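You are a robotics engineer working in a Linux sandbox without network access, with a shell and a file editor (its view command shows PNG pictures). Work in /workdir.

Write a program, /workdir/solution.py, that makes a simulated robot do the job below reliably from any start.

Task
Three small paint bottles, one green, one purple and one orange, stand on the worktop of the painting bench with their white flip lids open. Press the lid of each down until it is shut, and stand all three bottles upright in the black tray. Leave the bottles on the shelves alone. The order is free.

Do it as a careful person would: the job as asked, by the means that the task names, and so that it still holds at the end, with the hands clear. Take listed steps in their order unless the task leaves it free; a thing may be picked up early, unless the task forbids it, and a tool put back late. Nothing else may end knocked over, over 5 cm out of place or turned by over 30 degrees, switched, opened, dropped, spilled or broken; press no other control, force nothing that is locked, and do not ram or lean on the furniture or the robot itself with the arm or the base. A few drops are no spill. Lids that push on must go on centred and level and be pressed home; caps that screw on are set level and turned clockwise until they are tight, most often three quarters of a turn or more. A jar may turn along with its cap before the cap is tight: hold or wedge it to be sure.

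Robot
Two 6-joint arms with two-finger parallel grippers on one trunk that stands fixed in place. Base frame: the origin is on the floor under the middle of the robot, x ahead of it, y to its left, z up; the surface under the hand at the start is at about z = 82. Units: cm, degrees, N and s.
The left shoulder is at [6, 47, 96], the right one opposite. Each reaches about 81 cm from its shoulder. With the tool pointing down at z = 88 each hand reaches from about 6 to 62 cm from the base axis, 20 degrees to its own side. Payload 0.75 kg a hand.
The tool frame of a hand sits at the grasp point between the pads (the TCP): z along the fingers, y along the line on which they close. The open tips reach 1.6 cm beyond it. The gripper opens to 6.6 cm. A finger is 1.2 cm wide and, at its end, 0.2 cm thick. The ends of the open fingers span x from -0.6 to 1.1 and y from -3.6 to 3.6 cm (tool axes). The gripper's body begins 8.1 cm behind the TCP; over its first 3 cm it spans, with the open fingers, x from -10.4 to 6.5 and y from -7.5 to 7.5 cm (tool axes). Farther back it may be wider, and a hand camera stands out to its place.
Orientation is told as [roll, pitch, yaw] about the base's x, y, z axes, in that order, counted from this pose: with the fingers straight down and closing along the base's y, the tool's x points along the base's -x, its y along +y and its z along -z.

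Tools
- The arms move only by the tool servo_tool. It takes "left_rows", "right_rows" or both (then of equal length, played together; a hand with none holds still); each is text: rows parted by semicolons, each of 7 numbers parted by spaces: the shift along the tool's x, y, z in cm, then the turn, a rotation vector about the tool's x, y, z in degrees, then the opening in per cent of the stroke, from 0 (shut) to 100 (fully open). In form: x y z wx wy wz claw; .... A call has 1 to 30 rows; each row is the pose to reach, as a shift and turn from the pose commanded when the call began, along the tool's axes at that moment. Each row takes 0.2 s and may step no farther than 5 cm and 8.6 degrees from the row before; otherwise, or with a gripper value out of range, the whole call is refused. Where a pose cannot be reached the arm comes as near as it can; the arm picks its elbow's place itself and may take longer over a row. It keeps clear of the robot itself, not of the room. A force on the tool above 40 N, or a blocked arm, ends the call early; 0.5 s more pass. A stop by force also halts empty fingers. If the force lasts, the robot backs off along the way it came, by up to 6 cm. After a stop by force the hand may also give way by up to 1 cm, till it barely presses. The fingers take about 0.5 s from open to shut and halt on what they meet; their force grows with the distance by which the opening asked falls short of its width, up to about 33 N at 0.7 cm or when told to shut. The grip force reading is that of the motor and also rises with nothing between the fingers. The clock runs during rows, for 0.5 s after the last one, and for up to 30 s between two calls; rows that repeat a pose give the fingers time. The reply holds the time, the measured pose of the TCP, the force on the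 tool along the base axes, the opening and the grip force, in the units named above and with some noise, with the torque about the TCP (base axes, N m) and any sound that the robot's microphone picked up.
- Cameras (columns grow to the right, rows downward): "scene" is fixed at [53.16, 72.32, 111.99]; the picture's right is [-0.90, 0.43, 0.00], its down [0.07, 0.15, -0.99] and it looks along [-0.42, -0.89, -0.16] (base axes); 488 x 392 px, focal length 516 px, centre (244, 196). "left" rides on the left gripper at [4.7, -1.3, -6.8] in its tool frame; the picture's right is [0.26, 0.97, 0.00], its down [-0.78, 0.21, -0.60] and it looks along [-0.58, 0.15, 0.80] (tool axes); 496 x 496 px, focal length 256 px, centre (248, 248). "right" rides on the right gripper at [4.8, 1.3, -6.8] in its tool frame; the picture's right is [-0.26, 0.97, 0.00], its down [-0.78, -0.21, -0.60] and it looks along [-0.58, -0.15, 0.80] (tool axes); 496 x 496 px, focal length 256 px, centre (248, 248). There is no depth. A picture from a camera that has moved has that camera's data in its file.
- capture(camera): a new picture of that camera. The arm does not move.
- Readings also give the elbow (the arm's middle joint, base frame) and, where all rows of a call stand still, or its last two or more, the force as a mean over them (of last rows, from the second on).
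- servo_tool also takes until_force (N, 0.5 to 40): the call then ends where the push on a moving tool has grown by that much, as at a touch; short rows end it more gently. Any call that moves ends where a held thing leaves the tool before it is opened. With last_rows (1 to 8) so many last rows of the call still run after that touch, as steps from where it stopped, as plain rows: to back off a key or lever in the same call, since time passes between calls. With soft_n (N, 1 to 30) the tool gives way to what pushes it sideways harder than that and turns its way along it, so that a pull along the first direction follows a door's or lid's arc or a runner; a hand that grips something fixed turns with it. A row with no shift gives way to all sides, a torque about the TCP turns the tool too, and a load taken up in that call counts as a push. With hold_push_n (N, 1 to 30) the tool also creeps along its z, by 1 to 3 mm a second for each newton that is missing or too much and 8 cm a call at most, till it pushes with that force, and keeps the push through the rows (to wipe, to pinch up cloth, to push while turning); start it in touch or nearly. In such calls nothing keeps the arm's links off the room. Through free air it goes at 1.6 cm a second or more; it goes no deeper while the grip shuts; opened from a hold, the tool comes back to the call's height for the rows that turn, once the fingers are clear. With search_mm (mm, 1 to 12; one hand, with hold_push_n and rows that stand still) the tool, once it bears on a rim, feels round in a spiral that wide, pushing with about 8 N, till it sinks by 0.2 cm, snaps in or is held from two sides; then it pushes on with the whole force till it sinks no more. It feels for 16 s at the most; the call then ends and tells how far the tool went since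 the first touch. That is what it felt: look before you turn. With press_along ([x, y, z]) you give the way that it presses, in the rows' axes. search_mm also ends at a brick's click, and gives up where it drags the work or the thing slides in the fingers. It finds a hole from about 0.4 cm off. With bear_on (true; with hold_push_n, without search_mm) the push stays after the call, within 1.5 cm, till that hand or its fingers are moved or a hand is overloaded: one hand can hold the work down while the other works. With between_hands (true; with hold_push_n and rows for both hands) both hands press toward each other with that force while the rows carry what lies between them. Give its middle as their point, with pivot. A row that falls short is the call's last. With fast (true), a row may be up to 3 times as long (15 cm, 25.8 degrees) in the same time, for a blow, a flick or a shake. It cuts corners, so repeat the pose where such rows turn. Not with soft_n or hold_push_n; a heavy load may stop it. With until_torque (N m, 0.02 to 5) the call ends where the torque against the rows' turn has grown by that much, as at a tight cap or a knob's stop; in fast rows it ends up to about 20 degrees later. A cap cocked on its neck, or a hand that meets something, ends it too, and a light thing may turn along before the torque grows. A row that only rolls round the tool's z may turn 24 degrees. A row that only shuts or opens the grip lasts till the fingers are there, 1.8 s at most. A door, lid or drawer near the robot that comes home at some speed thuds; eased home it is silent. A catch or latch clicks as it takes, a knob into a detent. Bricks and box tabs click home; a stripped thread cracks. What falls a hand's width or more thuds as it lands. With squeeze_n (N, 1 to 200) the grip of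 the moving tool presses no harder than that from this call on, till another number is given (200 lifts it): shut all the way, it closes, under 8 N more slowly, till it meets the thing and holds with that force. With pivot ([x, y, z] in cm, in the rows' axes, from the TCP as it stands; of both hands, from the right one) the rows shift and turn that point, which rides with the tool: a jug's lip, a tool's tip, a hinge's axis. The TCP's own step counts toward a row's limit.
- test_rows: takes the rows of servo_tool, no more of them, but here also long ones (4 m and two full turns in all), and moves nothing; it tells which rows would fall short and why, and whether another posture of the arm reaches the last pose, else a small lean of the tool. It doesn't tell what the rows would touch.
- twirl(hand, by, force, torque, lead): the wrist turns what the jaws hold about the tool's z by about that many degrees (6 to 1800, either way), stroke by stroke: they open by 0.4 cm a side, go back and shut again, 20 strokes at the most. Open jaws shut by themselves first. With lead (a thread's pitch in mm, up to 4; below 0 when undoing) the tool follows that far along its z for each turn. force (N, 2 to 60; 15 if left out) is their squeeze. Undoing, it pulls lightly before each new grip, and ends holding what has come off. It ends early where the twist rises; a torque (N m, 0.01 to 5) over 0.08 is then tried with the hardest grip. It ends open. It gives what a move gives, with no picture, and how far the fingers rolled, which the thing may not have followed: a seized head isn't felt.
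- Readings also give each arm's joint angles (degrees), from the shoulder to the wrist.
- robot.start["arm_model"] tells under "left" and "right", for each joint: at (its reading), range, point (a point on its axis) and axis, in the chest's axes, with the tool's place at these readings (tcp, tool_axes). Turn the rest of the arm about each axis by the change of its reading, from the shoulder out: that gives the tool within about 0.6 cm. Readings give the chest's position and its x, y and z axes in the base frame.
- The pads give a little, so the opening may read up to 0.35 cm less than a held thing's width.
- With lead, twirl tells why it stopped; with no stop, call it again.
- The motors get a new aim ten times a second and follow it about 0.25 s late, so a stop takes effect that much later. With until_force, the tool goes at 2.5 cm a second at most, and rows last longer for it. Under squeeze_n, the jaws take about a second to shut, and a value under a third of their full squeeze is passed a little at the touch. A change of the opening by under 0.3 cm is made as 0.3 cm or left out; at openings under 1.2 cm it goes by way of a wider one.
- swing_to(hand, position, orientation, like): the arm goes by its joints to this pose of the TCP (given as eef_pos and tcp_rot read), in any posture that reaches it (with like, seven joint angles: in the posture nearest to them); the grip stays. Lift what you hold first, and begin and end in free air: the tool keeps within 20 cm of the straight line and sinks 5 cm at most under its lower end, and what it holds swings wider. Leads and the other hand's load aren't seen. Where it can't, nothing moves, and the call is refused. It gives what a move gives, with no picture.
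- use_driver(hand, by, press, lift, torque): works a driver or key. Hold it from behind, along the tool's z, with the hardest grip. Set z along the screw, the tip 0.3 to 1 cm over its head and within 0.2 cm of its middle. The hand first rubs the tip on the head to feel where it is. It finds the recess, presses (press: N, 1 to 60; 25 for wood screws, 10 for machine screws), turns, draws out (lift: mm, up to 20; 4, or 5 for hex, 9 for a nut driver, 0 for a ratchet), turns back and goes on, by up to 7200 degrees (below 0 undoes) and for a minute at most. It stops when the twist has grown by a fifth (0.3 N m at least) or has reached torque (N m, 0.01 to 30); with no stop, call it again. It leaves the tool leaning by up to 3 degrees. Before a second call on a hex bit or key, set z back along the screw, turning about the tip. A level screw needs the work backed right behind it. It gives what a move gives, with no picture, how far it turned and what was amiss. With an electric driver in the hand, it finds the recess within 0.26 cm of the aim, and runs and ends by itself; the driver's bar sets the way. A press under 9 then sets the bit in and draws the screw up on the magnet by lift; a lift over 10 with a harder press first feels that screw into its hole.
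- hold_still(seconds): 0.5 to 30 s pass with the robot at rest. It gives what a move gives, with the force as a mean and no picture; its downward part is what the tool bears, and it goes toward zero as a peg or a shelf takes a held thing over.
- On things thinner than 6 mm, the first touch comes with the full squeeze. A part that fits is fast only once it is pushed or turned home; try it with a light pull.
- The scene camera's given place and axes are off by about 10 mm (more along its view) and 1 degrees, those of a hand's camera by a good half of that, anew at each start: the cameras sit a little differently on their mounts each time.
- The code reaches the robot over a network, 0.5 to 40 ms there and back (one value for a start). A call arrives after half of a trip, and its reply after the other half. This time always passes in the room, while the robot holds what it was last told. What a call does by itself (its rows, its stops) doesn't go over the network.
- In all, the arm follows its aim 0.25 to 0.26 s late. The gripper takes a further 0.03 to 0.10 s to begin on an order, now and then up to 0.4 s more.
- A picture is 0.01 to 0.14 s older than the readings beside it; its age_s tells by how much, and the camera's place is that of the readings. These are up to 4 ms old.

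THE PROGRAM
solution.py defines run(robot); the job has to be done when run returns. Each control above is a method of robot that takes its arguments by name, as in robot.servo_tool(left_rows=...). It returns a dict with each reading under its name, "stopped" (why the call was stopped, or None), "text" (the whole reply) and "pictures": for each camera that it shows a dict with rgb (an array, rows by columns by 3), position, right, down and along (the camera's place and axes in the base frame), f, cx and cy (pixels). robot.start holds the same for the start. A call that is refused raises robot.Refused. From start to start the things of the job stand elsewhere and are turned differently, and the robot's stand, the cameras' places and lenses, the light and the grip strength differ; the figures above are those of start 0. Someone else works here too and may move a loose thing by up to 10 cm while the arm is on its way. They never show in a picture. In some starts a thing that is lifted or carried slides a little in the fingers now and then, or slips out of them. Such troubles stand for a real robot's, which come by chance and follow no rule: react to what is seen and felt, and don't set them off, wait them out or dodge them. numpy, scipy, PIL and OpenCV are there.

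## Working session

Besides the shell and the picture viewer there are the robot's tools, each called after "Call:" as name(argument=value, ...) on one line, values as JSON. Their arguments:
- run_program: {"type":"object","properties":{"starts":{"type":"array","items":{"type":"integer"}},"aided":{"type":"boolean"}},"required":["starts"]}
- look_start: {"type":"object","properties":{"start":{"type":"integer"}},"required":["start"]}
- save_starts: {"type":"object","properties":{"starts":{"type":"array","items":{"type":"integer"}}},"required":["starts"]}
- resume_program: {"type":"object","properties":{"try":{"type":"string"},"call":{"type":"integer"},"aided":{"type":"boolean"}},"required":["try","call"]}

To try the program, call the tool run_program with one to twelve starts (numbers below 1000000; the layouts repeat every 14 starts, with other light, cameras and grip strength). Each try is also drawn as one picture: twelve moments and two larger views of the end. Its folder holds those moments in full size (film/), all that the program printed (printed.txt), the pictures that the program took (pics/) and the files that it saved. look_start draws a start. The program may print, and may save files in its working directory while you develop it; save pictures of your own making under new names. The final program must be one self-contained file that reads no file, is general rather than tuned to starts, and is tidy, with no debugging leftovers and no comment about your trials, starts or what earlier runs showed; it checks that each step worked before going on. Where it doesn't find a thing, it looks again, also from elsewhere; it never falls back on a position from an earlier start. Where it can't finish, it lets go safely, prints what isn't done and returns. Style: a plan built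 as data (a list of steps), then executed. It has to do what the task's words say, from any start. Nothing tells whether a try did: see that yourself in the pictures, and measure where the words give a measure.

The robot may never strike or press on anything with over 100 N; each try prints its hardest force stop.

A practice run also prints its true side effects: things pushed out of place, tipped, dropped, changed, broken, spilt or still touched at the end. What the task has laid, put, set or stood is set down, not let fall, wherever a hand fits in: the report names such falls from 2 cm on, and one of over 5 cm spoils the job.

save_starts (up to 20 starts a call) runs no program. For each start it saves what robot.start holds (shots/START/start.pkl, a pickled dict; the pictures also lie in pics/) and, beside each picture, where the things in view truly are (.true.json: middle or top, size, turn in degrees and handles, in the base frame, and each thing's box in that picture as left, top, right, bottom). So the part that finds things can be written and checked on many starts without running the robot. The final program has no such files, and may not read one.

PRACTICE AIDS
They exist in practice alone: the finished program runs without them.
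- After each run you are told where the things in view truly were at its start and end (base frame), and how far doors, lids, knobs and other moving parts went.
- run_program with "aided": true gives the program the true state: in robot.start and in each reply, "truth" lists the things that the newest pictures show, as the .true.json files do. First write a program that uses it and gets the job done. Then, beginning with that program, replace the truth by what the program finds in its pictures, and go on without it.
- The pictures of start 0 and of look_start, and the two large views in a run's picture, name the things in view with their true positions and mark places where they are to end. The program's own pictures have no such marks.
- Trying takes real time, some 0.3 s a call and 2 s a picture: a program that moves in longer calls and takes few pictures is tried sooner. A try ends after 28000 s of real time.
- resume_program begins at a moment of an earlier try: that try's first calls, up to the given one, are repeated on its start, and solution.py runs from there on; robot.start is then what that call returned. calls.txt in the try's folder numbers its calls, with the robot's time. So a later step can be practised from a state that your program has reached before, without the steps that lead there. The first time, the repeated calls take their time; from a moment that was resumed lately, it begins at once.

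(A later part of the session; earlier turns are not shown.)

```bash
cd /workdir/dev; ls; wc -l core.py vision.py models.py task.py; cat mk.sh; cat chk.sh; cat dbg.py
```

```text
carries.py
chk.sh
core.py
data.py
dbg.py
e1.py
e2.py
e3.py
e4.py
e5.py
ed.py
explib.py
folds.py
inj.py
jumps.py
kin.py
layouts.pkl
lib.py
mk.sh
mkset.py
models.py
mosaic.py
old
show.py
t1.py
t10.py
t11.py
t12.py
t13.py
t14.py
t15.py
t16.py
t17.py
t18.py
t19.py
t2.py
t20.py
t21.py
t22.py
t23.py
t24.py
t25.py
t26.py
t27.py
t28.py
t29.py
t3.py
t30.py
t31.py
t32.py
t33.py
t34.py
t35.py
t36.py
t37.py
t38.py
t39.py
t4.py
t40.py
t41.py
t5.py
t6.py
t7.py
t8.py
t9.py
task.py
trays.py
vision.py
x1.py
  237 core.py
  180 vision.py
  321 models.py
  868 task.py
 1606 total
#!/bin/bash
# lib.py for offline work; solution.py with (default) or without (arg: final) logging
cd /workdir/dev; cat core.py vision.py models.py task.py > lib.py
if [ "$1" = final ]; then cp lib.py ../solution.py; else cat lib.py dbg.py > ../solution.py; fi
#!/bin/bash
# short report of a run with logs
cd /workdir/dev; python folds.py $1 | awk '{ if ($0 !~ /tilt [0-4]>0/) print }' | cut -c1-150; python carries.py $1 | sed -E 's/ \[[^]]*\]//g' | cut -c1-200; python jumps.py $1 | awk 'NF>1'; grep -H '!!' ../runs/$1*/log.txt | grep 'put_in\|shut_lid\|make_ready\|confirm\|find_th' | sed 's/.*runs.//;s/.log.txt//'


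import pickle as _pk, functools as _ft, time as _tm
np.set_printoptions(suppress=True,linewidth=200,precision=2)
_out=open('log.txt','w'); _PICS=[]; _S={'truth':None,'t':0,'n':0}
def log(*a):
    _out.write('%6.1f '%_S['t']+' '.join(str(np.round(x,2)) if isinstance(x,(np.ndarray,float,np.floating)) else str(x) for x in a)+'\n'); _out.flush()
def _desc(v):
    if isinstance(v,Fit): return _desc(v.bottle)+' a%.0f e%.0f s%.2f'%v[1:]
    if isinstance(v,Bottle): return '<%s %s h%.0f lid%.0f tilt%.0f%s>'%(v.colour,np.round(v.top,1),angle_of(v.axes[:,0]),v.lid,math.degrees(math.acos(min(1,v.axes[2,2]))),' s%.2f m%.0f'%(v.support,v.merit) if hasattr(v,'merit') else '')
    if isinstance(v,Tray): return '<tray %s %.0f s%.2f>'%(np.round(v.middle,1),angle_of(v.axes[:,0]),getattr(v,'support',0))
    if isinstance(v,Arm): return v.side
    if isinstance(v,Picture): return 'pic%d'%getattr(v,'n',-1)
    if isinstance(v,np.ndarray) and v.shape==(3,3): return 'R(yaw%.0f lean%.0f)'%(angle_of(-v[:,0]),math.degrees(math.acos(min(1,-v[2,2]))))
    if isinstance(v,(tuple,list)): return '('+' '.join(map(_desc,v[:5]))+')'
    if isinstance(v,(float,np.floating,np.ndarray)): return str(np.round(v,1))
    if callable(v) or isinstance(v,(Job,Bench,Planner)): return ''
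    return str(v)
def _truth(p,rad=7):
    s=''
    for t in _S['truth'] or []:
        if ('lid' in t['name'] or 'bottle' in t['name']) and np.hypot(*(np.array(t['centre'][:2])-p[:2]))<rad and t['centre'][2]<105:
            s+=f" lid {t['now']}" if 'lid' in t['name'] else f" btl {t['centre']} tilt {t['tilt']} h {wrap(t['yaw']+90)}"
    return s
def _wrap(owner,name,enter=False):
    get=owner.get if isinstance(owner,dict) else lambda n:getattr(owner,n,None)
    f=get(name)
    if f is None: return
    @_ft.wraps(f)
    def g(*a,**k):
        if enter: log('>>',name,*map(_desc,a))
        t=_tm.process_time()
        try: r=f(*a,**k)
        except Trouble as e: log('!!',name,e); raise
        pics=[x for x in a if isinstance(x,Picture)]
        if pics and isinstance(r,(Bottle,Tray,Fit)) and hasattr(pics[0],'n'): _PICS[pics[0].n]['fits'].append((name,[r.rim()] if isinstance(r,Tray) else (r.bottle if isinstance(r,Fit) else r).parts()))
        if not enter and name!='fit_tray' and not (name.startswith('find_') and r is None): log('  ',name,*[_desc(x) for x in a if not isinstance(x,list)][:4],'->',_desc(r),'%.1fs'%(_tm.process_time()-t))
        return r
    if isinstance(owner,dict): owner[name]=g
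    else: setattr(owner,name,g)
for _n in ('fold','press','carry','pick','set_down','shut_lid','put_in_tray','put_back','recover','stand_up','make_ready','confirm','find_things'): _wrap(Job,_n,True)
for _n in ('search','inspect','inspect_tray'): _wrap(Bench,_n,True)
for _n in ('fold','press','carry','stand_up'): _wrap(Planner,_n)
_wrap(Job,'sight_spot'); _wrap(Bench,'record_tray'); _wrap(Bench,'track')
for _n in ('find_bottle','find_tray','fit_tray'): _wrap(globals(),_n)
_follow=Load.follow
def _follow2(self,picture):
    m=_follow(self,picture); d=self.pose.axes.T@(self.pose.waist()-self.first.waist()); slip=np.array([d[2],np.hypot(*d[:2]),turn_of(self.pose.axes@self.first.axes.T)[1]])
    log('   load pic%d'%picture.n,'slip',slip,'match',m,_desc(self.bottle())); _PICS[picture.n]['fits'].append(('load',self.bottle().parts())); return m
Load.follow=_follow2
_wrap(Hand,'calibrate')
_read=Arm.read
def _read2(self,reply):
    _read(self,reply); _S['t']=reply['time']; _S['truth']=reply.get('truth'); _S['n']+=1
    heard=[l for l in reply.get('text','').split('\n') if 'heard' in l]
    if self.p[2]<99 or heard or reply.get('stopped'): log('      .',self.side[0],self.p,reply[self.side+'_tcp_rot'],'w',self.width,'f',reply[self.side+'_contact_force'],_truth(self.p),*heard,reply.get('stopped') or '')
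Arm.read=_read2
_shot=Hand.shot
def _shot2(self):
    r=self.robot.capture(camera=self.side); pic=r['pictures'][self.side]
    _PICS.append(dict(side=self.side,pic=pic,p=self.p.copy(),rot=self.rot.copy(),width=self.width,q=self.q.copy(),truth=r.get('truth'),corr=self.correction.copy(),fits=[],t=_S['t']))
    return pic
Hand.shot=_shot2
_picture=Hand.picture
def _picture2(self):
    P=_picture(self); P.n=len(_PICS)-1; return P
Hand.picture=_picture2
_run=run
def run(robot):
    try: _run(robot)
    finally: _pk.dump(_PICS,open('pics.pkl','wb'))
```

```bash
cd /workdir/dev; cat core.py vision.py
```

```text
import collections
import copy
import itertools
import math

import cv2
import numpy as np
from scipy.spatial.transform import Rotation

UP = np.array([0.0, 0.0, 1.0])
TOOL_DOWN = np.diag([-1.0, 1.0, -1.0])
FULL_OPENING = 6.6
TIP = 1.6                       # the fingertips lie this far beyond the TCP


class Trouble(Exception):
    """A step could not be carried out."""


def unit(v):
    return v / np.linalg.norm(v)


def turn(vector):
    """Matrix of a rotation vector given in degrees."""
    return cv2.Rodrigues(np.radians(np.asarray(vector, float)))[0]


def turn_of(matrix):
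    return Rotation.from_matrix(matrix).as_rotvec(degrees=True)


def heading(angle):
    return np.array([math.cos(math.radians(angle)), math.sin(math.radians(angle)), 0.0])


def angle_of(v):
    return math.degrees(math.atan2(v[1], v[0]))


def wrap(angle):
    return (angle + 180.0) % 360.0 - 180.0


def tool_axes(yaw, pitch=0.0, roll=0.0):
    return turn([0, 0, yaw]) @ turn([0, pitch, 0]) @ turn([roll, 0, 0]) @ TOOL_DOWN


def righting(axis, wanted):
    """The shortest turn (a rotation vector) that takes one direction to another."""
    normal = np.cross(axis, wanted)
    return normal / (np.linalg.norm(normal) + 1e-9) * math.degrees(math.atan2(np.linalg.norm(normal), axis @ wanted))


def angle_about(axis, a, b):
    """The angle about an axis that takes a to b."""
    return math.degrees(math.atan2(np.linalg.det([axis, a, b]), a @ b - (a @ axis) * (b @ axis)))


# ---------------------------------------------------------------- the arms

class Kinematics:
    """Forward and closed-form inverse kinematics from the robot's own arm model."""

    JOINTS = [0, 1, 3, 4, 5, 6]

    def __init__(self, model, chest):
        self.home = np.array(model["at"])[self.JOINTS]
        self.limits = np.array(model["range"])[self.JOINTS]
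        self.points = np.array(model["point"])[self.JOINTS] + chest
        self.axes = np.array([unit(np.array(model["axis"][j])) for j in self.JOINTS])
        self.tcp = np.array(model["tcp"]) + chest
        self.tool = Rotation.from_matrix(np.array(model["tool_axes"]).T).as_matrix()
        self.shoulder, elbow, wrist = self.points[[1, 2, 4]]
        self.upper, self.fore = np.linalg.norm(elbow - self.shoulder), np.linalg.norm(wrist - elbow)
        self.hand = self.tool.T @ (self.tcp - wrist)
        self.home_triangle = self.triangle(wrist)

    def triangle(self, wrist):
        """Bearing, elevation of the upper arm and angle at the elbow that put the wrist there."""
        v = wrist - self.shoulder
        a, b, d = self.upper, self.fore, np.linalg.norm(v)
        if not abs(a - b) + 1 < d < a + b:
            return None
        rise = math.asin(v[2] / d) + math.acos((a * a + d * d - b * b) / (2 * a * d))
        return np.degrees([math.atan2(v[1], v[0]), rise, math.acos((a * a + b * b - d * d) / (2 * a * b))])

    def chain(self, q):
        rot, shift, axes, points = np.eye(3), np.zeros(3), [], []
        for axis, point, angle in zip(self.axes, self.points, q - self.home):
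            axes.append(rot @ axis)
            points.append(rot @ point + shift)
            step = turn(axis * angle)
            shift = shift + rot @ (point - step @ point)
            rot = rot @ step
        return rot @ self.tcp + shift, rot @ self.tool, np.array(axes), np.array(points)

    def pose(self, q):
        return self.chain(q)[:2]

    def jacobian(self, q):
        p, _, axes, points = self.chain(q)
        return np.vstack([np.cross(axes, p - points).T, axes.T])

    def solve(self, p, rot, near=None):
        """Joint angles (elbow up) for a pose, or None; the last joint keeps to the turn of 'near'."""
        triangle = self.triangle(p - rot @ self.hand)
        if triangle is None:
            return None
        axes, change = self.axes, np.zeros(6)
        change[:3] = wrap(triangle - self.home_triangle) * [axes[0][2], -1, -1]
        rest = (turn(axes[0] * change[0]) @ turn(axes[1] * (change[1] + change[2]))).T @ rot @ self.tool.T
        last = rest @ axes[5]
        bend = math.degrees(math.acos(np.clip(axes[3] @ last, -1, 1)) - math.acos(axes[3] @ axes[5]))
        change[4] = bend * np.sign(angle_about(axes[4], axes[3], axes[5]))
        bent = turn(axes[4] * change[4])
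        change[3] = angle_about(axes[3], bent @ axes[5], last)
        change[5] = angle_about(axes[5], axes[4], (turn(axes[3] * change[3]) @ bent).T @ rest @ axes[4])
        q = self.home + change
        middle = 0.0 if near is None else near[5]
        q[5] = middle + wrap(q[5] - middle)
        return q

    def margin(self, q):
        """Degrees left to the nearest joint limit or singular posture."""
        if q is None:
            return -1.0
        return min((q - self.limits[:, 0]).min(), (self.limits[:, 1] - q).min(), q[4] - 8.0, q[2] - 14.0)


class Arm:
    """One arm. Each joint trails its command by a friction lag, which is led in every row."""

    def __init__(self, robot, side):
        self.robot, self.side, self.clicks = robot, side, 0
        self.kin = Kinematics(robot.start["arm_model"][side], np.array(robot.start["chest position"]))
        self.read(robot.start)
        self.opening = FULL_OPENING
        self.command = self.neutral_command()

    def read(self, reply):
        self.reply = reply
        self.clicks += "click" in reply.get("text", "")
        self.p = np.array(reply[self.side + "_eef_pos"])
        roll, pitch, yaw = reply[self.side + "_tcp_rot"]
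        self.rot = tool_axes(yaw, pitch, roll)
        self.width = reply[self.side + "_gripper_width"]
        angles = np.array(reply[self.side + "_joint angles"])[Kinematics.JOINTS]
        exact = self.kin.solve(self.p, self.rot, angles)
        self.q = angles if exact is None else exact

    def lag_range(self, q):
        """Each joint's lag (reading minus command) when it turns forwards and when it turns back."""
        lever = -self.kin.jacobian(q)[2, 1]
        return (np.array([-0.2, -1.55 + 0.031 * lever, -0.68, -0.15, 0.3, -0.2]),
                np.array([0.2, max(-1.15 + 0.075 * lever, 0.4), 0.15, 0.15, 0.87, 0.2]))

    def neutral_command(self):
        """The command under which the arm stays where it is, whether it touches something or not."""
        return self.q - np.mean(self.lag_range(self.q), axis=0)

    def follow(self, poses, opening=None, rest=1, free=True, **options):
        """Play a list of poses, then rest for some rows. Returns why it stopped early, or None."""
        if opening is not None:
            self.opening = opening
        q, lag, commands = self.q, self.q - self.command, []
        sure = np.zeros(6)
        for p, rot in poses:
            new = self.kin.solve(p, rot, q)
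            if self.kin.margin(new) < 0:
                raise Trouble("a pose is out of the %s arm's reach" % self.side)
            low, high = self.lag_range(new)
            step = new - q
            lag = np.clip(lag - 10 * step, np.minimum(low, np.where(step > 0, low, lag)),
                          np.maximum(high, np.where(step < 0, high, lag)))
            sure = np.where(sure * step >= 0, sure + step, step)
            q = new
            commands.append(q - lag)
        stopped = self.send(commands + [commands[-1]] * rest, **options)
        if free and not stopped:
            self.command = self.command + 0.7 * (np.abs(sure) > 0.4) * (self.q - q)
        return stopped

    def send(self, commands, **options):
        rows, last = [], self.command
        for command in commands:
            (a, a_rot), (b, b_rot) = self.kin.pose(last), self.kin.pose(command)
            parts = max(1, math.ceil(max(np.linalg.norm(b - a) / 4.5, np.linalg.norm(turn_of(a_rot.T @ b_rot)) / 8.0)))
            rows += [last + (command - last) * (k + 1) / parts for k in range(parts)]
            last = command
        claw = 100 * self.opening / FULL_OPENING
        for first in range(0, len(rows), 22):
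            p0, rot0 = self.kin.pose(self.command)
            text = []
            for row in rows[first:first + 22]:
                p, rot = self.kin.pose(row)
                text.append(" ".join("%.3f" % v for v in [*rot0.T @ (p - p0), *turn_of(rot0.T @ rot), claw]))
            self.read(self.robot.servo_tool(**{self.side + "_rows": "; ".join(text)}, **options))
            self.command = row
            if self.reply["stopped"]:
                self.command = self.neutral_command()
                return self.reply["stopped"]
        return None

    def line(self, p, rot, step=2.5):
        """Poses along a straight line; the orientation goes the way that the joints allow."""
        end = self.kin.solve(p, rot)
        if self.kin.margin(end) < 0:
            raise Trouble("a pose is out of the %s arm's reach" % self.side)
        swing = np.linalg.norm(turn_of(self.rot.T @ rot))
        wide = swing > 60 or abs(end[5] - self.q[5]) > 120
        count = max(1, math.ceil(max(np.linalg.norm(p - self.p) / step, swing / 7.0, wide * abs(end[5] - self.q[5]) / 7.0)))
        poses = []
        for share in np.arange(1, count + 1) / count:
            between = (self.kin.pose(self.q + share * (end - self.q))[1] if wide
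                       else self.rot @ turn(share * turn_of(self.rot.T @ rot)))
            poses.append((self.p + share * (p - self.p), between))
        return poses

    def move(self, p, rot=None, step=2.5, within=None, **options):
        """Go straight to a pose; with 'within' (cm), correct until the readings are that near."""
        rot = self.rot if rot is None else rot
        stopped = self.follow(self.line(p, rot, step), **options)
        for _ in range(3):
            if stopped or within is None or np.linalg.norm(self.p - p) < within:
                break
            stopped = self.follow([(p, rot)], **options)
        return stopped

    def grip(self, opening, rest=4, **options):
        self.opening = opening
        self.send([self.command] * rest, **options)

    def release(self, opening):
        """Take the push off what is held, so that the hand does not drop, then open the fingers."""
        self.send([self.neutral_command()] * 2)
        self.grip(opening)


# ---------------------------------------------------------------- pictures

TABLE = 82.0
WOOD = np.array([170.0, 128.0, 88.0])               # pictures are balanced so that the worktop reads this
COLOURS = ("green", "orange", "purple")


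def ramp(value, zero, one):
    return np.clip((value - zero) / (one - zero), 0.0, 1.0)


def window(value, middle, one, zero):
    return ramp(np.abs(value - middle), zero, one)


def hues(colours):
    """How warm (red over green) and how yellow (green over blue) some colours are, whatever their brightness."""
    return -np.diff(np.log(colours + 6), axis=-1)


def grid(*ranges):
    """All combinations of the given values, one to a row."""
    return np.stack(np.meshgrid(*ranges, indexing="ij"), axis=-1).reshape(-1, len(ranges))


def sample(image, pixels):
    """The image's values at a table (rows by columns by 2) of pixels; zero outside it."""
    table = np.ascontiguousarray(np.clip(pixels, -10, 10000), np.float32)
    return np.concatenate([cv2.remap(image, table[k:k + 30000], None, cv2.INTER_LINEAR)
                           for k in range(0, len(table), 30000)])


class Hull:
    """The outline of a convex thing in a picture."""

    def __init__(self, pixels):
        self.first = cv2.convexHull(np.float32(pixels), returnPoints=False)[:, 0]
        self.second = np.roll(self.first, -1)
        along = pixels[self.second] - pixels[self.first]
        self.lengths = np.maximum(np.linalg.norm(along, axis=1), 1e-6)
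        self.normals = along[:, ::-1] * [1, -1] / self.lengths[:, None]
        self.offsets = (self.normals * pixels[self.first]).sum(axis=1)

    def distance(self, pixels):
        """Pixels to the outline, below zero inside it."""
        return (pixels @ self.normals.T - self.offsets).max(axis=-1)

    def spread(self, spacing):
        """Points along the outline: the corners they lie between, their share of the way, their normals."""
        ends = np.cumsum(self.lengths)
        way = np.arange(0.0, ends[-1], max(spacing, ends[-1] / 300))
        side = np.searchsorted(ends, way, side="right")
        return self.first[side], self.second[side], 1 - (ends[side] - way) / self.lengths[side], self.normals[side]


class Picture:
    """A camera picture, with a map for each kind of surface that matters here."""

    def __init__(self, shot, correction=np.zeros(6)):
        axes = Rotation.from_matrix(np.array([shot["right"], shot["down"], shot["along"]])).as_matrix()
        self.position = np.array(shot["position"]) + correction[:3] @ axes
        self.axes = turn(correction[3:]) @ axes
        self.focal, self.centre = shot["f"], np.array([shot["cx"], shot["cy"]]) - 0.5
        self.rgb = cv2.GaussianBlur(np.asarray(shot["rgb"], np.float32), (0, 0), 0.7)
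        self.clear = np.ones(self.rgb.shape[:2], np.float32)
        worktop = self.worktop_colour()
        balanced = self.rgb * np.float32(WOOD / worktop)
        vivid = np.clip(0.5 + hues(worktop).sum(), 0.7, 1.05)       # a greyish worktop means a washed-out picture
        warm, yellow = np.float32(hues(WOOD) + (hues(balanced) - hues(WOOD)) / vivid).transpose(2, 0, 1)
        light = balanced[:, :, 1] / np.float32(WOOD[1])
        neutral = window(warm, 0.02, 0.12, 0.19) * ramp(yellow, -0.3, -0.18) * ramp(light, 0.65, 0.95)
        clipped = ramp(self.rgb.min(axis=2), 225, 245)
        self.tone = np.log(balanced + 25)
        self.white = np.maximum(neutral * ramp(yellow, 0.22, 0.12), clipped)
        self.dark = window(warm, -0.02, 0.14, 0.22) * window(yellow, -0.03, 0.2, 0.28) * ramp(light, 1.05, 0.85)
        self.wood = window(warm, 0.29, 0.11, 0.17) * window(yellow, 0.37, 0.14, 0.22) * ramp(light, 0.3, 0.45)
        self.paint = {"green": ramp(warm, 0.12, 0.02) * ramp(yellow, 0.25, 0.42) * ramp(light, 1.3, 1.05),
                      "orange": ramp(warm, 0.42, 0.6) * ramp(yellow, 0.42, 0.65),
                      "purple": ramp(warm, -0.1, 0.05) * ramp(yellow, -0.25, -0.6)}
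        self.pale = np.maximum(neutral * ramp(yellow, 0.45, 0.35), clipped)
        self.evidences = {}

    def worktop_colour(self):
        bench = grid(np.arange(24.0, 56.0, 0.5), np.arange(-70.0, 70.0, 0.5), [TABLE])
        seen = sample(self.rgb, self.project(bench)[None])[0]
        for colours in (seen, self.rgb[::4, ::4].reshape(-1, 3)):
            brownish = colours[(np.abs(hues(colours) - [0.22, 0.35]) < 0.3).all(axis=1) & (colours[:, 0] > 60)]
            if len(brownish) > 200:
                depth = hues(brownish).sum(axis=1)      # under a warm light, grey is a weak brown too
                return np.median(brownish[np.abs(depth - np.percentile(depth, 80, method="lower")) < 0.15], axis=0)
        return WOOD

    def project(self, points):
        v = (points - self.position) @ self.axes.T
        return v[..., :2] / np.maximum(v[..., 2:], 0.5) * self.focal + self.centre

    def nearest_at(self, pixel, point):
        """The place seen at a pixel that is nearest to a point whose height is better known than the rest."""
        ray = np.append((pixel - self.centre) / self.focal, 1.0) @ self.axes
        weighted = ray * [1, 1, 10]
        return self.position + ray * (weighted @ (point - self.position)) / (weighted @ ray)

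    def doubt(self, point):
        """By how much a place seen in this picture may be off: the farther and flatter the view, the more."""
        ray = point - self.position
        return 0.3 + 0.055 * (ray @ ray) / max(-ray[2], 0.3 * np.linalg.norm(ray))

    def evidence(self, colour):
        """How much each pixel speaks for a bottle's white head, for its body and for its surroundings."""
        if colour not in self.evidences:
            paint = self.paint[colour]
            self.evidences[colour] = self.clear[:, :, None] * np.dstack(
                [1.4 * self.white + 0.6 * self.pale - 1, np.maximum(1.4 * paint, 0.8 * self.pale) - 0.5,
                 -0.4 * np.maximum(self.pale, paint)])
        return self.evidences[colour]

    def without(self, parts, border=3):
        """This picture, less what some convex parts cover."""
        rest = copy.copy(self)
        rest.clear, rest.evidences = self.clear.copy(), {}
        for part in parts:
            if ((part - self.position) @ self.axes[2]).max() > 0.5:
                corners = np.int32(cv2.convexHull(np.float32(self.project(part))))
                cv2.fillConvexPoly(rest.clear, corners, 0.0)
                cv2.polylines(rest.clear, [corners], True, 0.0, 2 * border + 1)
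        return rest


def fit_outline(picture, shape, sigma, inside, reaches, start=None, outside=None):
    """Fit the numbers of a shape (a list of convex parts) to the edges in a picture.

    'inside' has a map for each part. Returns the numbers and, for each part, how many points
    of its outline were in view and how many of them lay on an edge.
    """
    x = np.zeros(len(sigma)) if start is None else np.array(start, float)
    for reach in reaches:
        parts = shape(x)
        hulls = [Hull(picture.project(part)) for part in parts]
        depths = [np.linalg.norm(part.mean(axis=0) - picture.position) for part in parts]
        bases = np.cumsum([0] + [len(part) for part in parts])
        corners = picture.project(np.vstack(parts))
        steps = np.arange(-reach - 2, reach + 2.1, 0.5)
        found = []
        for k, hull in enumerate(hulls):
            first, second, share, normals = hull.spread(2.5)
            first, second = first + bases[k], second + bases[k]
            points = corners[first] + share[:, None] * (corners[second] - corners[first])
            lines = points[:, None] + steps[:, None] * normals[:, None]
            clear = sample(picture.clear, lines)
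            seen, inner = clear[:, len(steps) // 2] > 0.99, np.zeros(len(points), bool)
            for j, other in enumerate(hulls):
                if j != k:
                    covered = other.distance(points) < 0.5
                    seen &= ~(covered & (depths[j] < depths[k]))
                    inner |= covered
            tone, own = sample(picture.tone, lines), sample(inside[k], lines)
            beyond = 1 - 0.6 * own if outside is None else sample(outside, lines)
            contrast = np.linalg.norm(tone[:, 6:-2] - tone[:, 2:-6], axis=2)
            strength = contrast / (contrast + 0.25) * own[:, :-8] * beyond[:, 8:] * clear[:, 8:] * clear[:, :-8]
            best = (strength * np.exp(-0.5 * (steps[4:-4] / reach) ** 2)).argmax(axis=1)
            near = np.clip(best[:, None] + np.arange(-3, 4), 0, len(steps) - 9)
            peak = np.take_along_axis(contrast, near, axis=1) ** 4 + 1e-12
            shift = (peak * steps[4:-4][near]).sum(axis=1) / peak.sum(axis=1)
            weight = ramp(strength[np.arange(len(best)), best], 0.05, 0.3) * np.where(inner, 0.4, 1.0)
            found.append([v[seen] for v in (first, second, share, normals, shift, weight, ~inner, np.full(len(best), k))])
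        first, second, share, normals, shift, weight, outer, owner = map(np.concatenate, zip(*found))
        slopes = []
        for nudge in np.eye(len(x)) * 0.01:
            moved = (picture.project(np.vstack(shape(x + nudge))) - corners) / 0.01
            slopes.append(((moved[first] + share[:, None] * (moved[second] - moved[first])) * normals).sum(axis=1))
        slopes, change = np.array(slopes).T, np.zeros(len(x))
        for scale in np.geomspace(reach, max(0.8, reach / 4), 5):
            trust = 0.3 * weight / (1 + ((shift - slopes @ change) / scale) ** 2) ** 2 / max(1.0, reach / 3) ** 2
            change = np.linalg.solve(slopes.T * trust @ slopes + np.diag(1 / np.square(sigma)),
                                     slopes.T @ (trust * shift) - x / np.square(sigma))
        x = x + change
    hits = weight * ramp(np.abs(shift - slopes @ change), 2.0, 1.0)
    return x, np.array([[(outer & (owner == k)).sum(), hits[outer & (owner == k)].sum()] for k in range(len(parts))])
```

```bash
cd /workdir/dev; cat models.py
```

```text
# ---------------------------------------------------------------- the things in the pictures

BENCH_X, BENCH_Y = (20.0, 63.0), (-62.0, 62.0)      # where things are looked for
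BOTTLE_HEIGHT, BODY_RADIUS, CAP_RADIUS = 9.1, 1.6, 1.3
CAP_TOP = TABLE + BOTTLE_HEIGHT
GRASP_DEPTH = 3.2               # a bottle is carried this far under its cap's top
BODY_GRIP = 2.75                # fingers wider apart than this hold the body, not the cap
LID_OPEN = 100.0
HINGE = np.array([CAP_RADIUS, 0.0, 0.0])


def rings(*radii_and_heights, count=24):
    circle = np.array([heading(360.0 * k / count) for k in range(count)])
    return np.vstack([radius * circle + height * UP for radius, height in radii_and_heights])


def finger_parts(p, rot, width, back=5.6):
    """The two fingers from their tips to some way back, as wedges."""
    tip = np.array([[0.48, 0, TIP], [-0.48, 0, TIP], [0.48, 0.24, TIP], [-0.48, 0.24, TIP]])
    slant = np.array([[0.217, 0.0, -1], [-0.352, 0.094, -1], [0.217, 0.4, -1], [-0.352, 0.2, -1]])
    wedge = np.vstack([tip, tip + back * slant]) + [0, width / 2, 0]
    return [p + wedge * [1, side, 1] @ rot.T for side in (-1, 1)]


class Bottle:
    """A bottle's pose: the middle of its cap's top, its axes (x to the hinge, z up the bottle), its lid's angle."""

    CAP = rings((CAP_RADIUS, 0.0), (CAP_RADIUS, -1.35))
    BODY = rings((1.2, -1.4), (1.5, -1.9), (BODY_RADIUS, -2.4), (BODY_RADIUS, -BOTTLE_HEIGHT))
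    LID = rings((CAP_RADIUS, 0.0), (CAP_RADIUS, 0.8))

    def __init__(self, colour, top, axes, lid):
        self.colour, self.top, self.axes, self.lid = colour, np.array(top, float), axes, lid

    def point(self, local):
        return self.top + np.asarray(local) @ self.axes.T

    def on_lid(self, local, lid=None):
        """Where a point of the lid, given as it lies when shut, is at an angle."""
        return self.point(HINGE + (np.asarray(local) - HINGE) @ turn([0, self.lid if lid is None else lid, 0]).T)

    def parts(self):
        return [self.point(self.CAP), self.point(self.BODY), self.on_lid(self.LID)]

    def spheres(self):
        """Middles of spheres as wide as the bottle that fill it and its lid."""
        return np.vstack([self.point(grid([0], [0], np.arange(-8.0, -0.4, 1.5))), self.on_lid([0, 0, 0.4])])

    def lid_change(self, other):
        """About how many degrees this bottle's lid stands otherwise than another's, opened or turned."""
        a, b = (bottle.on_lid([0, 0, 0.4]) - bottle.top for bottle in (self, other))
        return math.degrees(np.linalg.norm(a - b) / CAP_RADIUS)

    def stands(self):
        return self.axes[2, 2] > 0.93

    def waist(self):
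        """The point of its axis by which it is carried."""
        return self.point([0, 0, -GRASP_DEPTH])

    def lowest(self):
        return np.vstack(self.parts()[:2])[:, 2].min()

    def levelled(self):
        """A bottle at rest only seems to slant, by as much as the hand is off its reading."""
        axis = self.axes[:, 2]
        if self.stands():
            return self.moved(turn(righting(axis, UP)), self.top, self.top)
        if abs(axis[2]) < 0.15:
            return self.moved(turn(righting(axis, heading(angle_of(axis)))), self.waist(), self.waist())
        return self

    def moved(self, rot, origin, new_origin):
        """This bottle turned about a point that then goes to another place."""
        return Bottle(self.colour, new_origin + rot @ (self.top - origin), rot @ self.axes, self.lid)

    def changed(self, x):
        """This bottle shifted by x[:3], turned about its own axes by x[3:6], its lid opened by x[6]."""
        return Bottle(self.colour, self.top + x[:3], self.axes @ turn(x[3:6]), self.lid + x[6])


# A pose found in a picture: how well its areas and its edges match, and the share of its head's outline that was found.
Fit = collections.namedtuple("Fit", "bottle areas edges support")


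def slide_bottle(picture, bottle, reach):
    """Slide the bottle's silhouette over the picture by up to 'reach' cm. Returns the best score and pose."""
    depth = (bottle.top - picture.position) @ picture.axes[2]
    zoom = 8.0 * max(depth, 4.0) / picture.focal
    cap, body, lid = [np.clip(picture.project(part), -200, 700) * zoom for part in bottle.parts()]
    corner = np.vstack([cap, body, lid]).min(axis=0) - 6
    size = np.int32(np.vstack([cap, body, lid]).max(axis=0) + 7 - corner)
    layers = np.zeros((3, size[1], size[0]), np.float32)
    for layer, pixels in zip((0, 1, 0), (cap, body, lid)):
        cv2.fillConvexPoly(layers[layer], np.int32(16 * cv2.convexHull(np.float32(pixels - corner))), 1.0, shift=4)
    whole = layers.max(axis=0)
    layers[1], layers[2] = whole - layers[0], cv2.dilate(whole, np.ones((9, 9))) - whole
    margin = int(8 * reach)
    to_patch = np.c_[zoom * np.eye(2), margin - corner]
    patch = cv2.warpAffine(picture.evidence(bottle.colour), to_patch, tuple(size + 2 * margin))
    scores = cv2.matchTemplate(patch, np.dstack(layers), cv2.TM_CCORR) / 64
    row, column = np.unravel_index(scores.argmax(), scores.shape)
    pixel = picture.project(bottle.top) + (np.array([column, row]) - margin) / zoom
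    return scores.max(), Bottle(bottle.colour, picture.nearest_at(pixel, bottle.top), bottle.axes, bottle.lid)


def fit_bottle(picture, score, bottle, sigma):
    """Refine a slid pose on the edges."""
    body = np.maximum(picture.pale, picture.paint[bottle.colour])
    x, found = fit_outline(picture, lambda x: bottle.changed(x).parts(), sigma,
                           [picture.pale, body, picture.pale], (7, 5, 4, 3, 3))
    fitted, (seen, hit) = bottle.changed(x), found.T
    edges = (2 * hit - seen) @ [1, 0.3, 1] * np.linalg.norm(fitted.top - picture.position) / 100
    return Fit(fitted, score, edges, (hit[0] + hit[2]) / (seen[0] + seen[2] + 3))


def dull_lid(picture, bottle):
    """How much darker than the cap the lid looks, from 0 to 1: a grey thing behind the bottle is no lid."""
    cap, _, lid = bottle.parts()
    points = np.array([0.8 * part + 0.2 * part.mean(axis=0) for part in (cap, lid)])
    cap_light, lid_light = np.percentile(sample(picture.rgb, picture.project(points))[..., 1], 80, axis=1)
    return ramp(lid_light / (cap_light + 1), 0.8, 0.65)


def best_fit(picture, guesses, reach, sigma, surprise):
    """The best fit from the first of some guessed poses, as it is and slid, and from the most promising of them.

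    'surprise' tells how far a pose is from what was expected; such a pose has to fit clearly better.
    """
    slid = [slide_bottle(picture, guesses[0], 0.25)] + [slide_bottle(picture, guess, reach) for guess in guesses]
    slid = [(score - 6 * dull_lid(picture, bottle), bottle) for score, bottle in slid]
    ranked = sorted(slid, key=lambda pair: -pair[0])
    best_of_lid = {bottle.lid: (score, bottle) for score, bottle in reversed(ranked)}
    chosen = dict.fromkeys([*slid[:2], *ranked[:3], *best_of_lid.values()])
    fits = [fit_bottle(picture, score, bottle, sigma) for score, bottle in chosen]
    return max(fits, key=lambda fit: 2 * fit.areas + fit.edges - min(surprise(fit.bottle), 2.5))


def paint_areas(picture, bottle):
    """For each colour, the square centimetres of it within a bottle's outline."""
    mask = np.zeros(picture.clear.shape, np.float32)
    cap, body, lid = bottle.parts()
    for part, value in ((body, 1.0), (cap, 0.0), (lid, 0.0)):
        cv2.fillConvexPoly(mask, np.int32(cv2.convexHull(np.float32(picture.project(part)))), value)
    pixel = np.linalg.norm(bottle.point([0, 0, -4]) - picture.position) / picture.focal
    return {colour: (mask * picture.clear * paint).sum() * pixel ** 2 for colour, paint in picture.paint.items()}


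def likely_places(picture, colour, axis, height, spacing):
    """Score every place on the bench for a bottle with this axis and its cap at this height."""
    tops = grid(np.arange(*BENCH_X, spacing), np.arange(*BENCH_Y, spacing), [height])
    tops = tops[sample(picture.white * picture.clear, picture.project(tops[:, None] - 0.3 * axis))[:, 0] > 0.3]
    if not len(tops):
        return []
    side = np.cross(picture.position - tops, axis)
    side /= np.linalg.norm(side, axis=1, keepdims=True) + 1e-6
    frames = np.stack([np.broadcast_to(-axis, side.shape), side, np.cross(axis, side)], axis=1)

    def at(image, downs, across, front):
        return sample(image, picture.project(tops[:, None] + grid(downs, across, [front]) @ frames))

    evidence, downs = picture.evidence(colour), np.arange(2.8, 8.5, 0.4)
    paint = np.sort(at(picture.paint[colour] * picture.clear, downs, [-0.9, 0, 0.9], 1.4), axis=1)[:, -5:].mean(axis=1)
    scores = (at(evidence, [0, 0.8], [-0.9, 0, 0.9], 0)[..., 0].mean(axis=1) + paint
              + at(evidence, downs[::2], [-1, 0, 1], 0)[..., 1].mean(axis=1)
              + 3 * at(evidence, [0.5, 3, 5, 7], [-2.4, 2.4], 0)[..., 2].mean(axis=1))
    return [(scores[k], tops[k], axis) for k in np.argsort(-scores)[:40] if paint[k] > 0.15]


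def find_bottle(picture, colour, lids, lying=False):
    """Search the whole picture for the bottle of a colour, its lid at one of the given angles. Returns a fit or None."""
    if lying:
        places = [place for angle in range(0, 360, 12)
                  for place in likely_places(picture, colour, heading(angle), TABLE + BODY_RADIUS, 0.7)]
    else:
        places = likely_places(picture, colour, UP, CAP_TOP, 0.4)
    tried = []
    for score, top, axis in sorted(places, key=lambda place: -place[0]):
        if score < 0.6 or len(tried) == 3:
            break
        if any(np.linalg.norm(top - other) < 2.5 for other in tried):
            continue
        tried.append(top)
        axes = turn([0, 0, angle_of(axis)]) @ turn([0, 90 * lying, 0])
        guesses = [Bottle(colour, top, axes @ turn([0, 0, angle]), lid)
                   for lid in lids for angle in (range(0, 360, 15) if lid else [0])]
        sigma = [1, 1, 0.6, 4 + 4 * lying, 4 + 4 * lying, 15, 3]
        fit = best_fit(picture, guesses, 1.2, sigma, lambda bottle: abs(bottle.lid - lids[0]) / 10)
        paints = paint_areas(picture, fit.bottle)
        if fit.support > 0.6 and fit.edges > 2 and paints[colour] > 0.15 and colour == max(paints, key=paints.get):
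            return fit
    return None


class Load:
    """A bottle in a hand. Its label and paint, as first seen there, show how it has slid since."""

    SLIPS_BY_BODY = (-1.0, 0, 0, 0, 0), (2.0, 0.9, 45, 4, 20)       # the middle and the reach of each kind of slip
    SLIPS_BY_CAP = (-3.8, 0, 0, 0, 0), (1.2, 0.9, 35, 25, 45)
    SHADING = 0.4                   # brightness counts less than colour: it changes as the bottle turns

    def __init__(self, hand, bottle, picture):
        waist = hand.rot.T @ (bottle.waist() - hand.p) * [1, 0, 1]
        self.first = self.pose = bottle.moved(hand.rot.T, bottle.waist(), waist)
        self.hand, self.origin = hand, bottle.waist()
        front = angle_of(self.pose.axes.T @ (hand.camera - waist))
        angles, heights = grid(np.arange(-45, 46, 7.5), np.arange(-8.8, 0.7, 0.2)).T
        radii = np.interp(heights, [-2.4, -1.9, -1.4, -1.35], [BODY_RADIUS, 1.5, 1.2, CAP_RADIUS])
        skin = self.pose.point(np.array([heading(front + angle) for angle in angles]) * radii[:, None] + heights[:, None] * UP)
        self.skin = skin[sample(picture.clear, picture.project(hand.p + skin[None] @ hand.rot.T))[0] > 0.99]
        self.looks = self.tones(picture, np.zeros((1, 5)))[0]

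    def slipped(self, slips):
        """The turns and the waist's new places after slips: along, across, tilt between the pads, aside, twist."""
        axis, across = self.first.axes[:, 2], np.cross([0, 1, 0], self.first.axes[:, 2])
        swings = Rotation.from_rotvec(slips[:, 2:4] @ [[0, 1, 0], across], degrees=True)
        rots = swings * Rotation.from_rotvec(slips[:, 4:] * axis, degrees=True)
        return rots.as_matrix(), self.first.waist() - 0.8 * axis + swings.apply(slips[:, :2] @ [axis, across] + 0.8 * axis)

    def tones(self, picture, slips):
        rots, waists = self.slipped(slips)
        skins = waists[:, None] + (self.skin - self.first.waist()) @ rots.transpose(0, 2, 1)
        tones = sample(cv2.GaussianBlur(picture.tone, (0, 0), 2.0), picture.project(self.hand.p + skins @ self.hand.rot.T))
        tones -= (1 - self.SHADING) * tones.mean(axis=2, keepdims=True)
        tones = (tones - tones.mean(axis=1, keepdims=True)).reshape(len(slips), -1)
        return tones / (np.linalg.norm(tones, axis=1, keepdims=True) + 1e-6)

    def is_held(self):
        return self.hand.width > 2.0

    def has_slid(self):
        return self.hand.width < BODY_GRIP or np.linalg.norm(self.pose.waist() - self.first.waist()) > 1.3

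    def follow(self, picture):
        """Find how the bottle sits in the fingers now. Returns how well that matches the picture, up to 1."""
        middle, reach = np.array(self.SLIPS_BY_BODY if self.hand.width > BODY_GRIP else self.SLIPS_BY_CAP)
        random = np.random.default_rng(0)
        slips = np.vstack([np.zeros(5).clip(middle - reach, middle + reach), middle + reach * random.uniform(-1, 1, (4000, 5))])
        for size in np.geomspace(0.25, 0.02, 7):
            matches = self.tones(picture, slips) @ self.looks
            best = slips[np.argsort(np.abs(slips) @ [0.004, 0.02, 0.0005, 0.001, 0.0005] - matches)[:20]]
            slips = np.vstack([best, best.repeat(40, axis=0) + size * reach * random.normal(size=(800, 5))])
            slips = slips.clip(middle - reach, middle + reach)
        rots, waists = self.slipped(best)
        self.pose = self.first.moved(rots[0], self.first.waist(), waists[0])
        return matches.max()

    def bottle(self, p=None, rot=None):
        """The bottle in the base frame, with the hand where it is or at another pose."""
        return self.pose.moved(self.hand.rot if rot is None else rot, np.zeros(3), self.hand.p if p is None else p)

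    def hand_pose(self, spot, rot):
        """The hand's pose that has the bottle's waist over a spot and its lowest point at the spot's height."""
        bottle = self.bottle(np.zeros(3), rot)
        return spot - [*bottle.waist()[:2], bottle.lowest()], rot


class Tray:
    """The tray's pose: the middle of its underside and its axes (x along it)."""

    LENGTH, WIDTH, HEIGHT, FLOOR = 22.0, 14.0, 2.5, 0.4

    def __init__(self, middle, axes):
        self.middle, self.axes = np.array(middle, float), axes

    def point(self, local):
        return self.middle + np.asarray(local) @ self.axes.T

    def rim(self):
        """Points all round the rim with its rounded corners, and under them round the foot."""
        half = np.array([self.LENGTH / 2, self.WIDTH / 2, 1.0])
        edge = rings((np.linalg.norm(half), 0.0), count=180).clip(-half, half)
        core = edge.clip(1 - half, half - 1)
        outward = (edge - core) / np.linalg.norm(edge - core, axis=1, keepdims=True)
        return self.point(np.vstack([core + outward + self.HEIGHT * UP, core + 0.8 * outward]))

    def inset(self, points):
        """How far within the rim's outer edge some points lie."""
        local = np.abs((points - self.middle) @ self.axes)
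        return np.minimum(self.LENGTH / 2 - local[..., 0], self.WIDTH / 2 - local[..., 1])

    def holds(self, points, margin=0.0):
        return self.inset(points) > -margin

    def levelled(self):
        return Tray([*self.middle[:2], TABLE], turn([0, 0, angle_of(self.axes[:, 0])]))

    def changed(self, x):
        return Tray(self.middle + x[:3], self.axes @ turn(x[3:]))


def fit_tray(picture, tray, needed):
    """Refine a pose on the rim's edges; None if they are not found or less than 'needed' of the rim is in view."""
    ahead = np.abs(picture.project(tray.rim()) - picture.centre).max(axis=1) < 1.8 * picture.focal
    if ahead.mean() < 0.1:
        return None
    x, found = fit_outline(picture, lambda x: [tray.changed(x).rim()[ahead]], [2, 2, 0.7, 3, 3, 6], [picture.dark],
                           (48, 32, 20, 12, 6, 4, 3), outside=1 - picture.dark)
    fitted, support = tray.changed(x), found[0, 1] / (found[0, 0] + 10)
    in_view = sample(picture.clear, picture.project(fitted.rim()[None])).mean()
    return fitted if support > 0.6 and in_view >= needed else None


def find_tray(picture):
    """Search the picture for a dark rectangle with worktop around it."""
    xs, ys = np.arange(BENCH_X[0] - 15, BENCH_X[1] + 15, 0.5), np.arange(BENCH_Y[0] - 15, BENCH_Y[1] + 15, 0.5)
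    plane = grid(xs, ys, [TABLE + 2]).reshape(len(xs), len(ys), 3)
    maps = np.dstack([picture.dark - picture.wood, picture.wood - 0.7 * picture.dark]) * picture.clear[:, :, None]
    flat = sample(maps, picture.project(plane))
    steps, guesses = np.arange(-15, 15.1, 0.5), []
    for angle in range(0, 180, 6):
        local = np.abs(grid(steps, steps, [0]) @ turn([0, 0, angle])).reshape(len(steps), len(steps), 3)
        out = np.maximum(local[..., 0] - Tray.LENGTH / 2, local[..., 1] - Tray.WIDTH / 2)
        template = np.float32(np.dstack([(out < 0) * np.where(out > -2, 1, 0.4), (out > 0) * (out < 2)]))
        scores = cv2.matchTemplate(flat, template / template.sum(), cv2.TM_CCORR)
        row, column = np.unravel_index(scores.argmax(), scores.shape)
        guesses.append((scores.max(), Tray([xs[row] + 15, ys[column] + 15, TABLE], turn([0, 0, angle]))))
    score, tray = max(guesses, key=lambda pair: pair[0])
    return fit_tray(picture, tray, 0.62) if score > 0.35 else None
```

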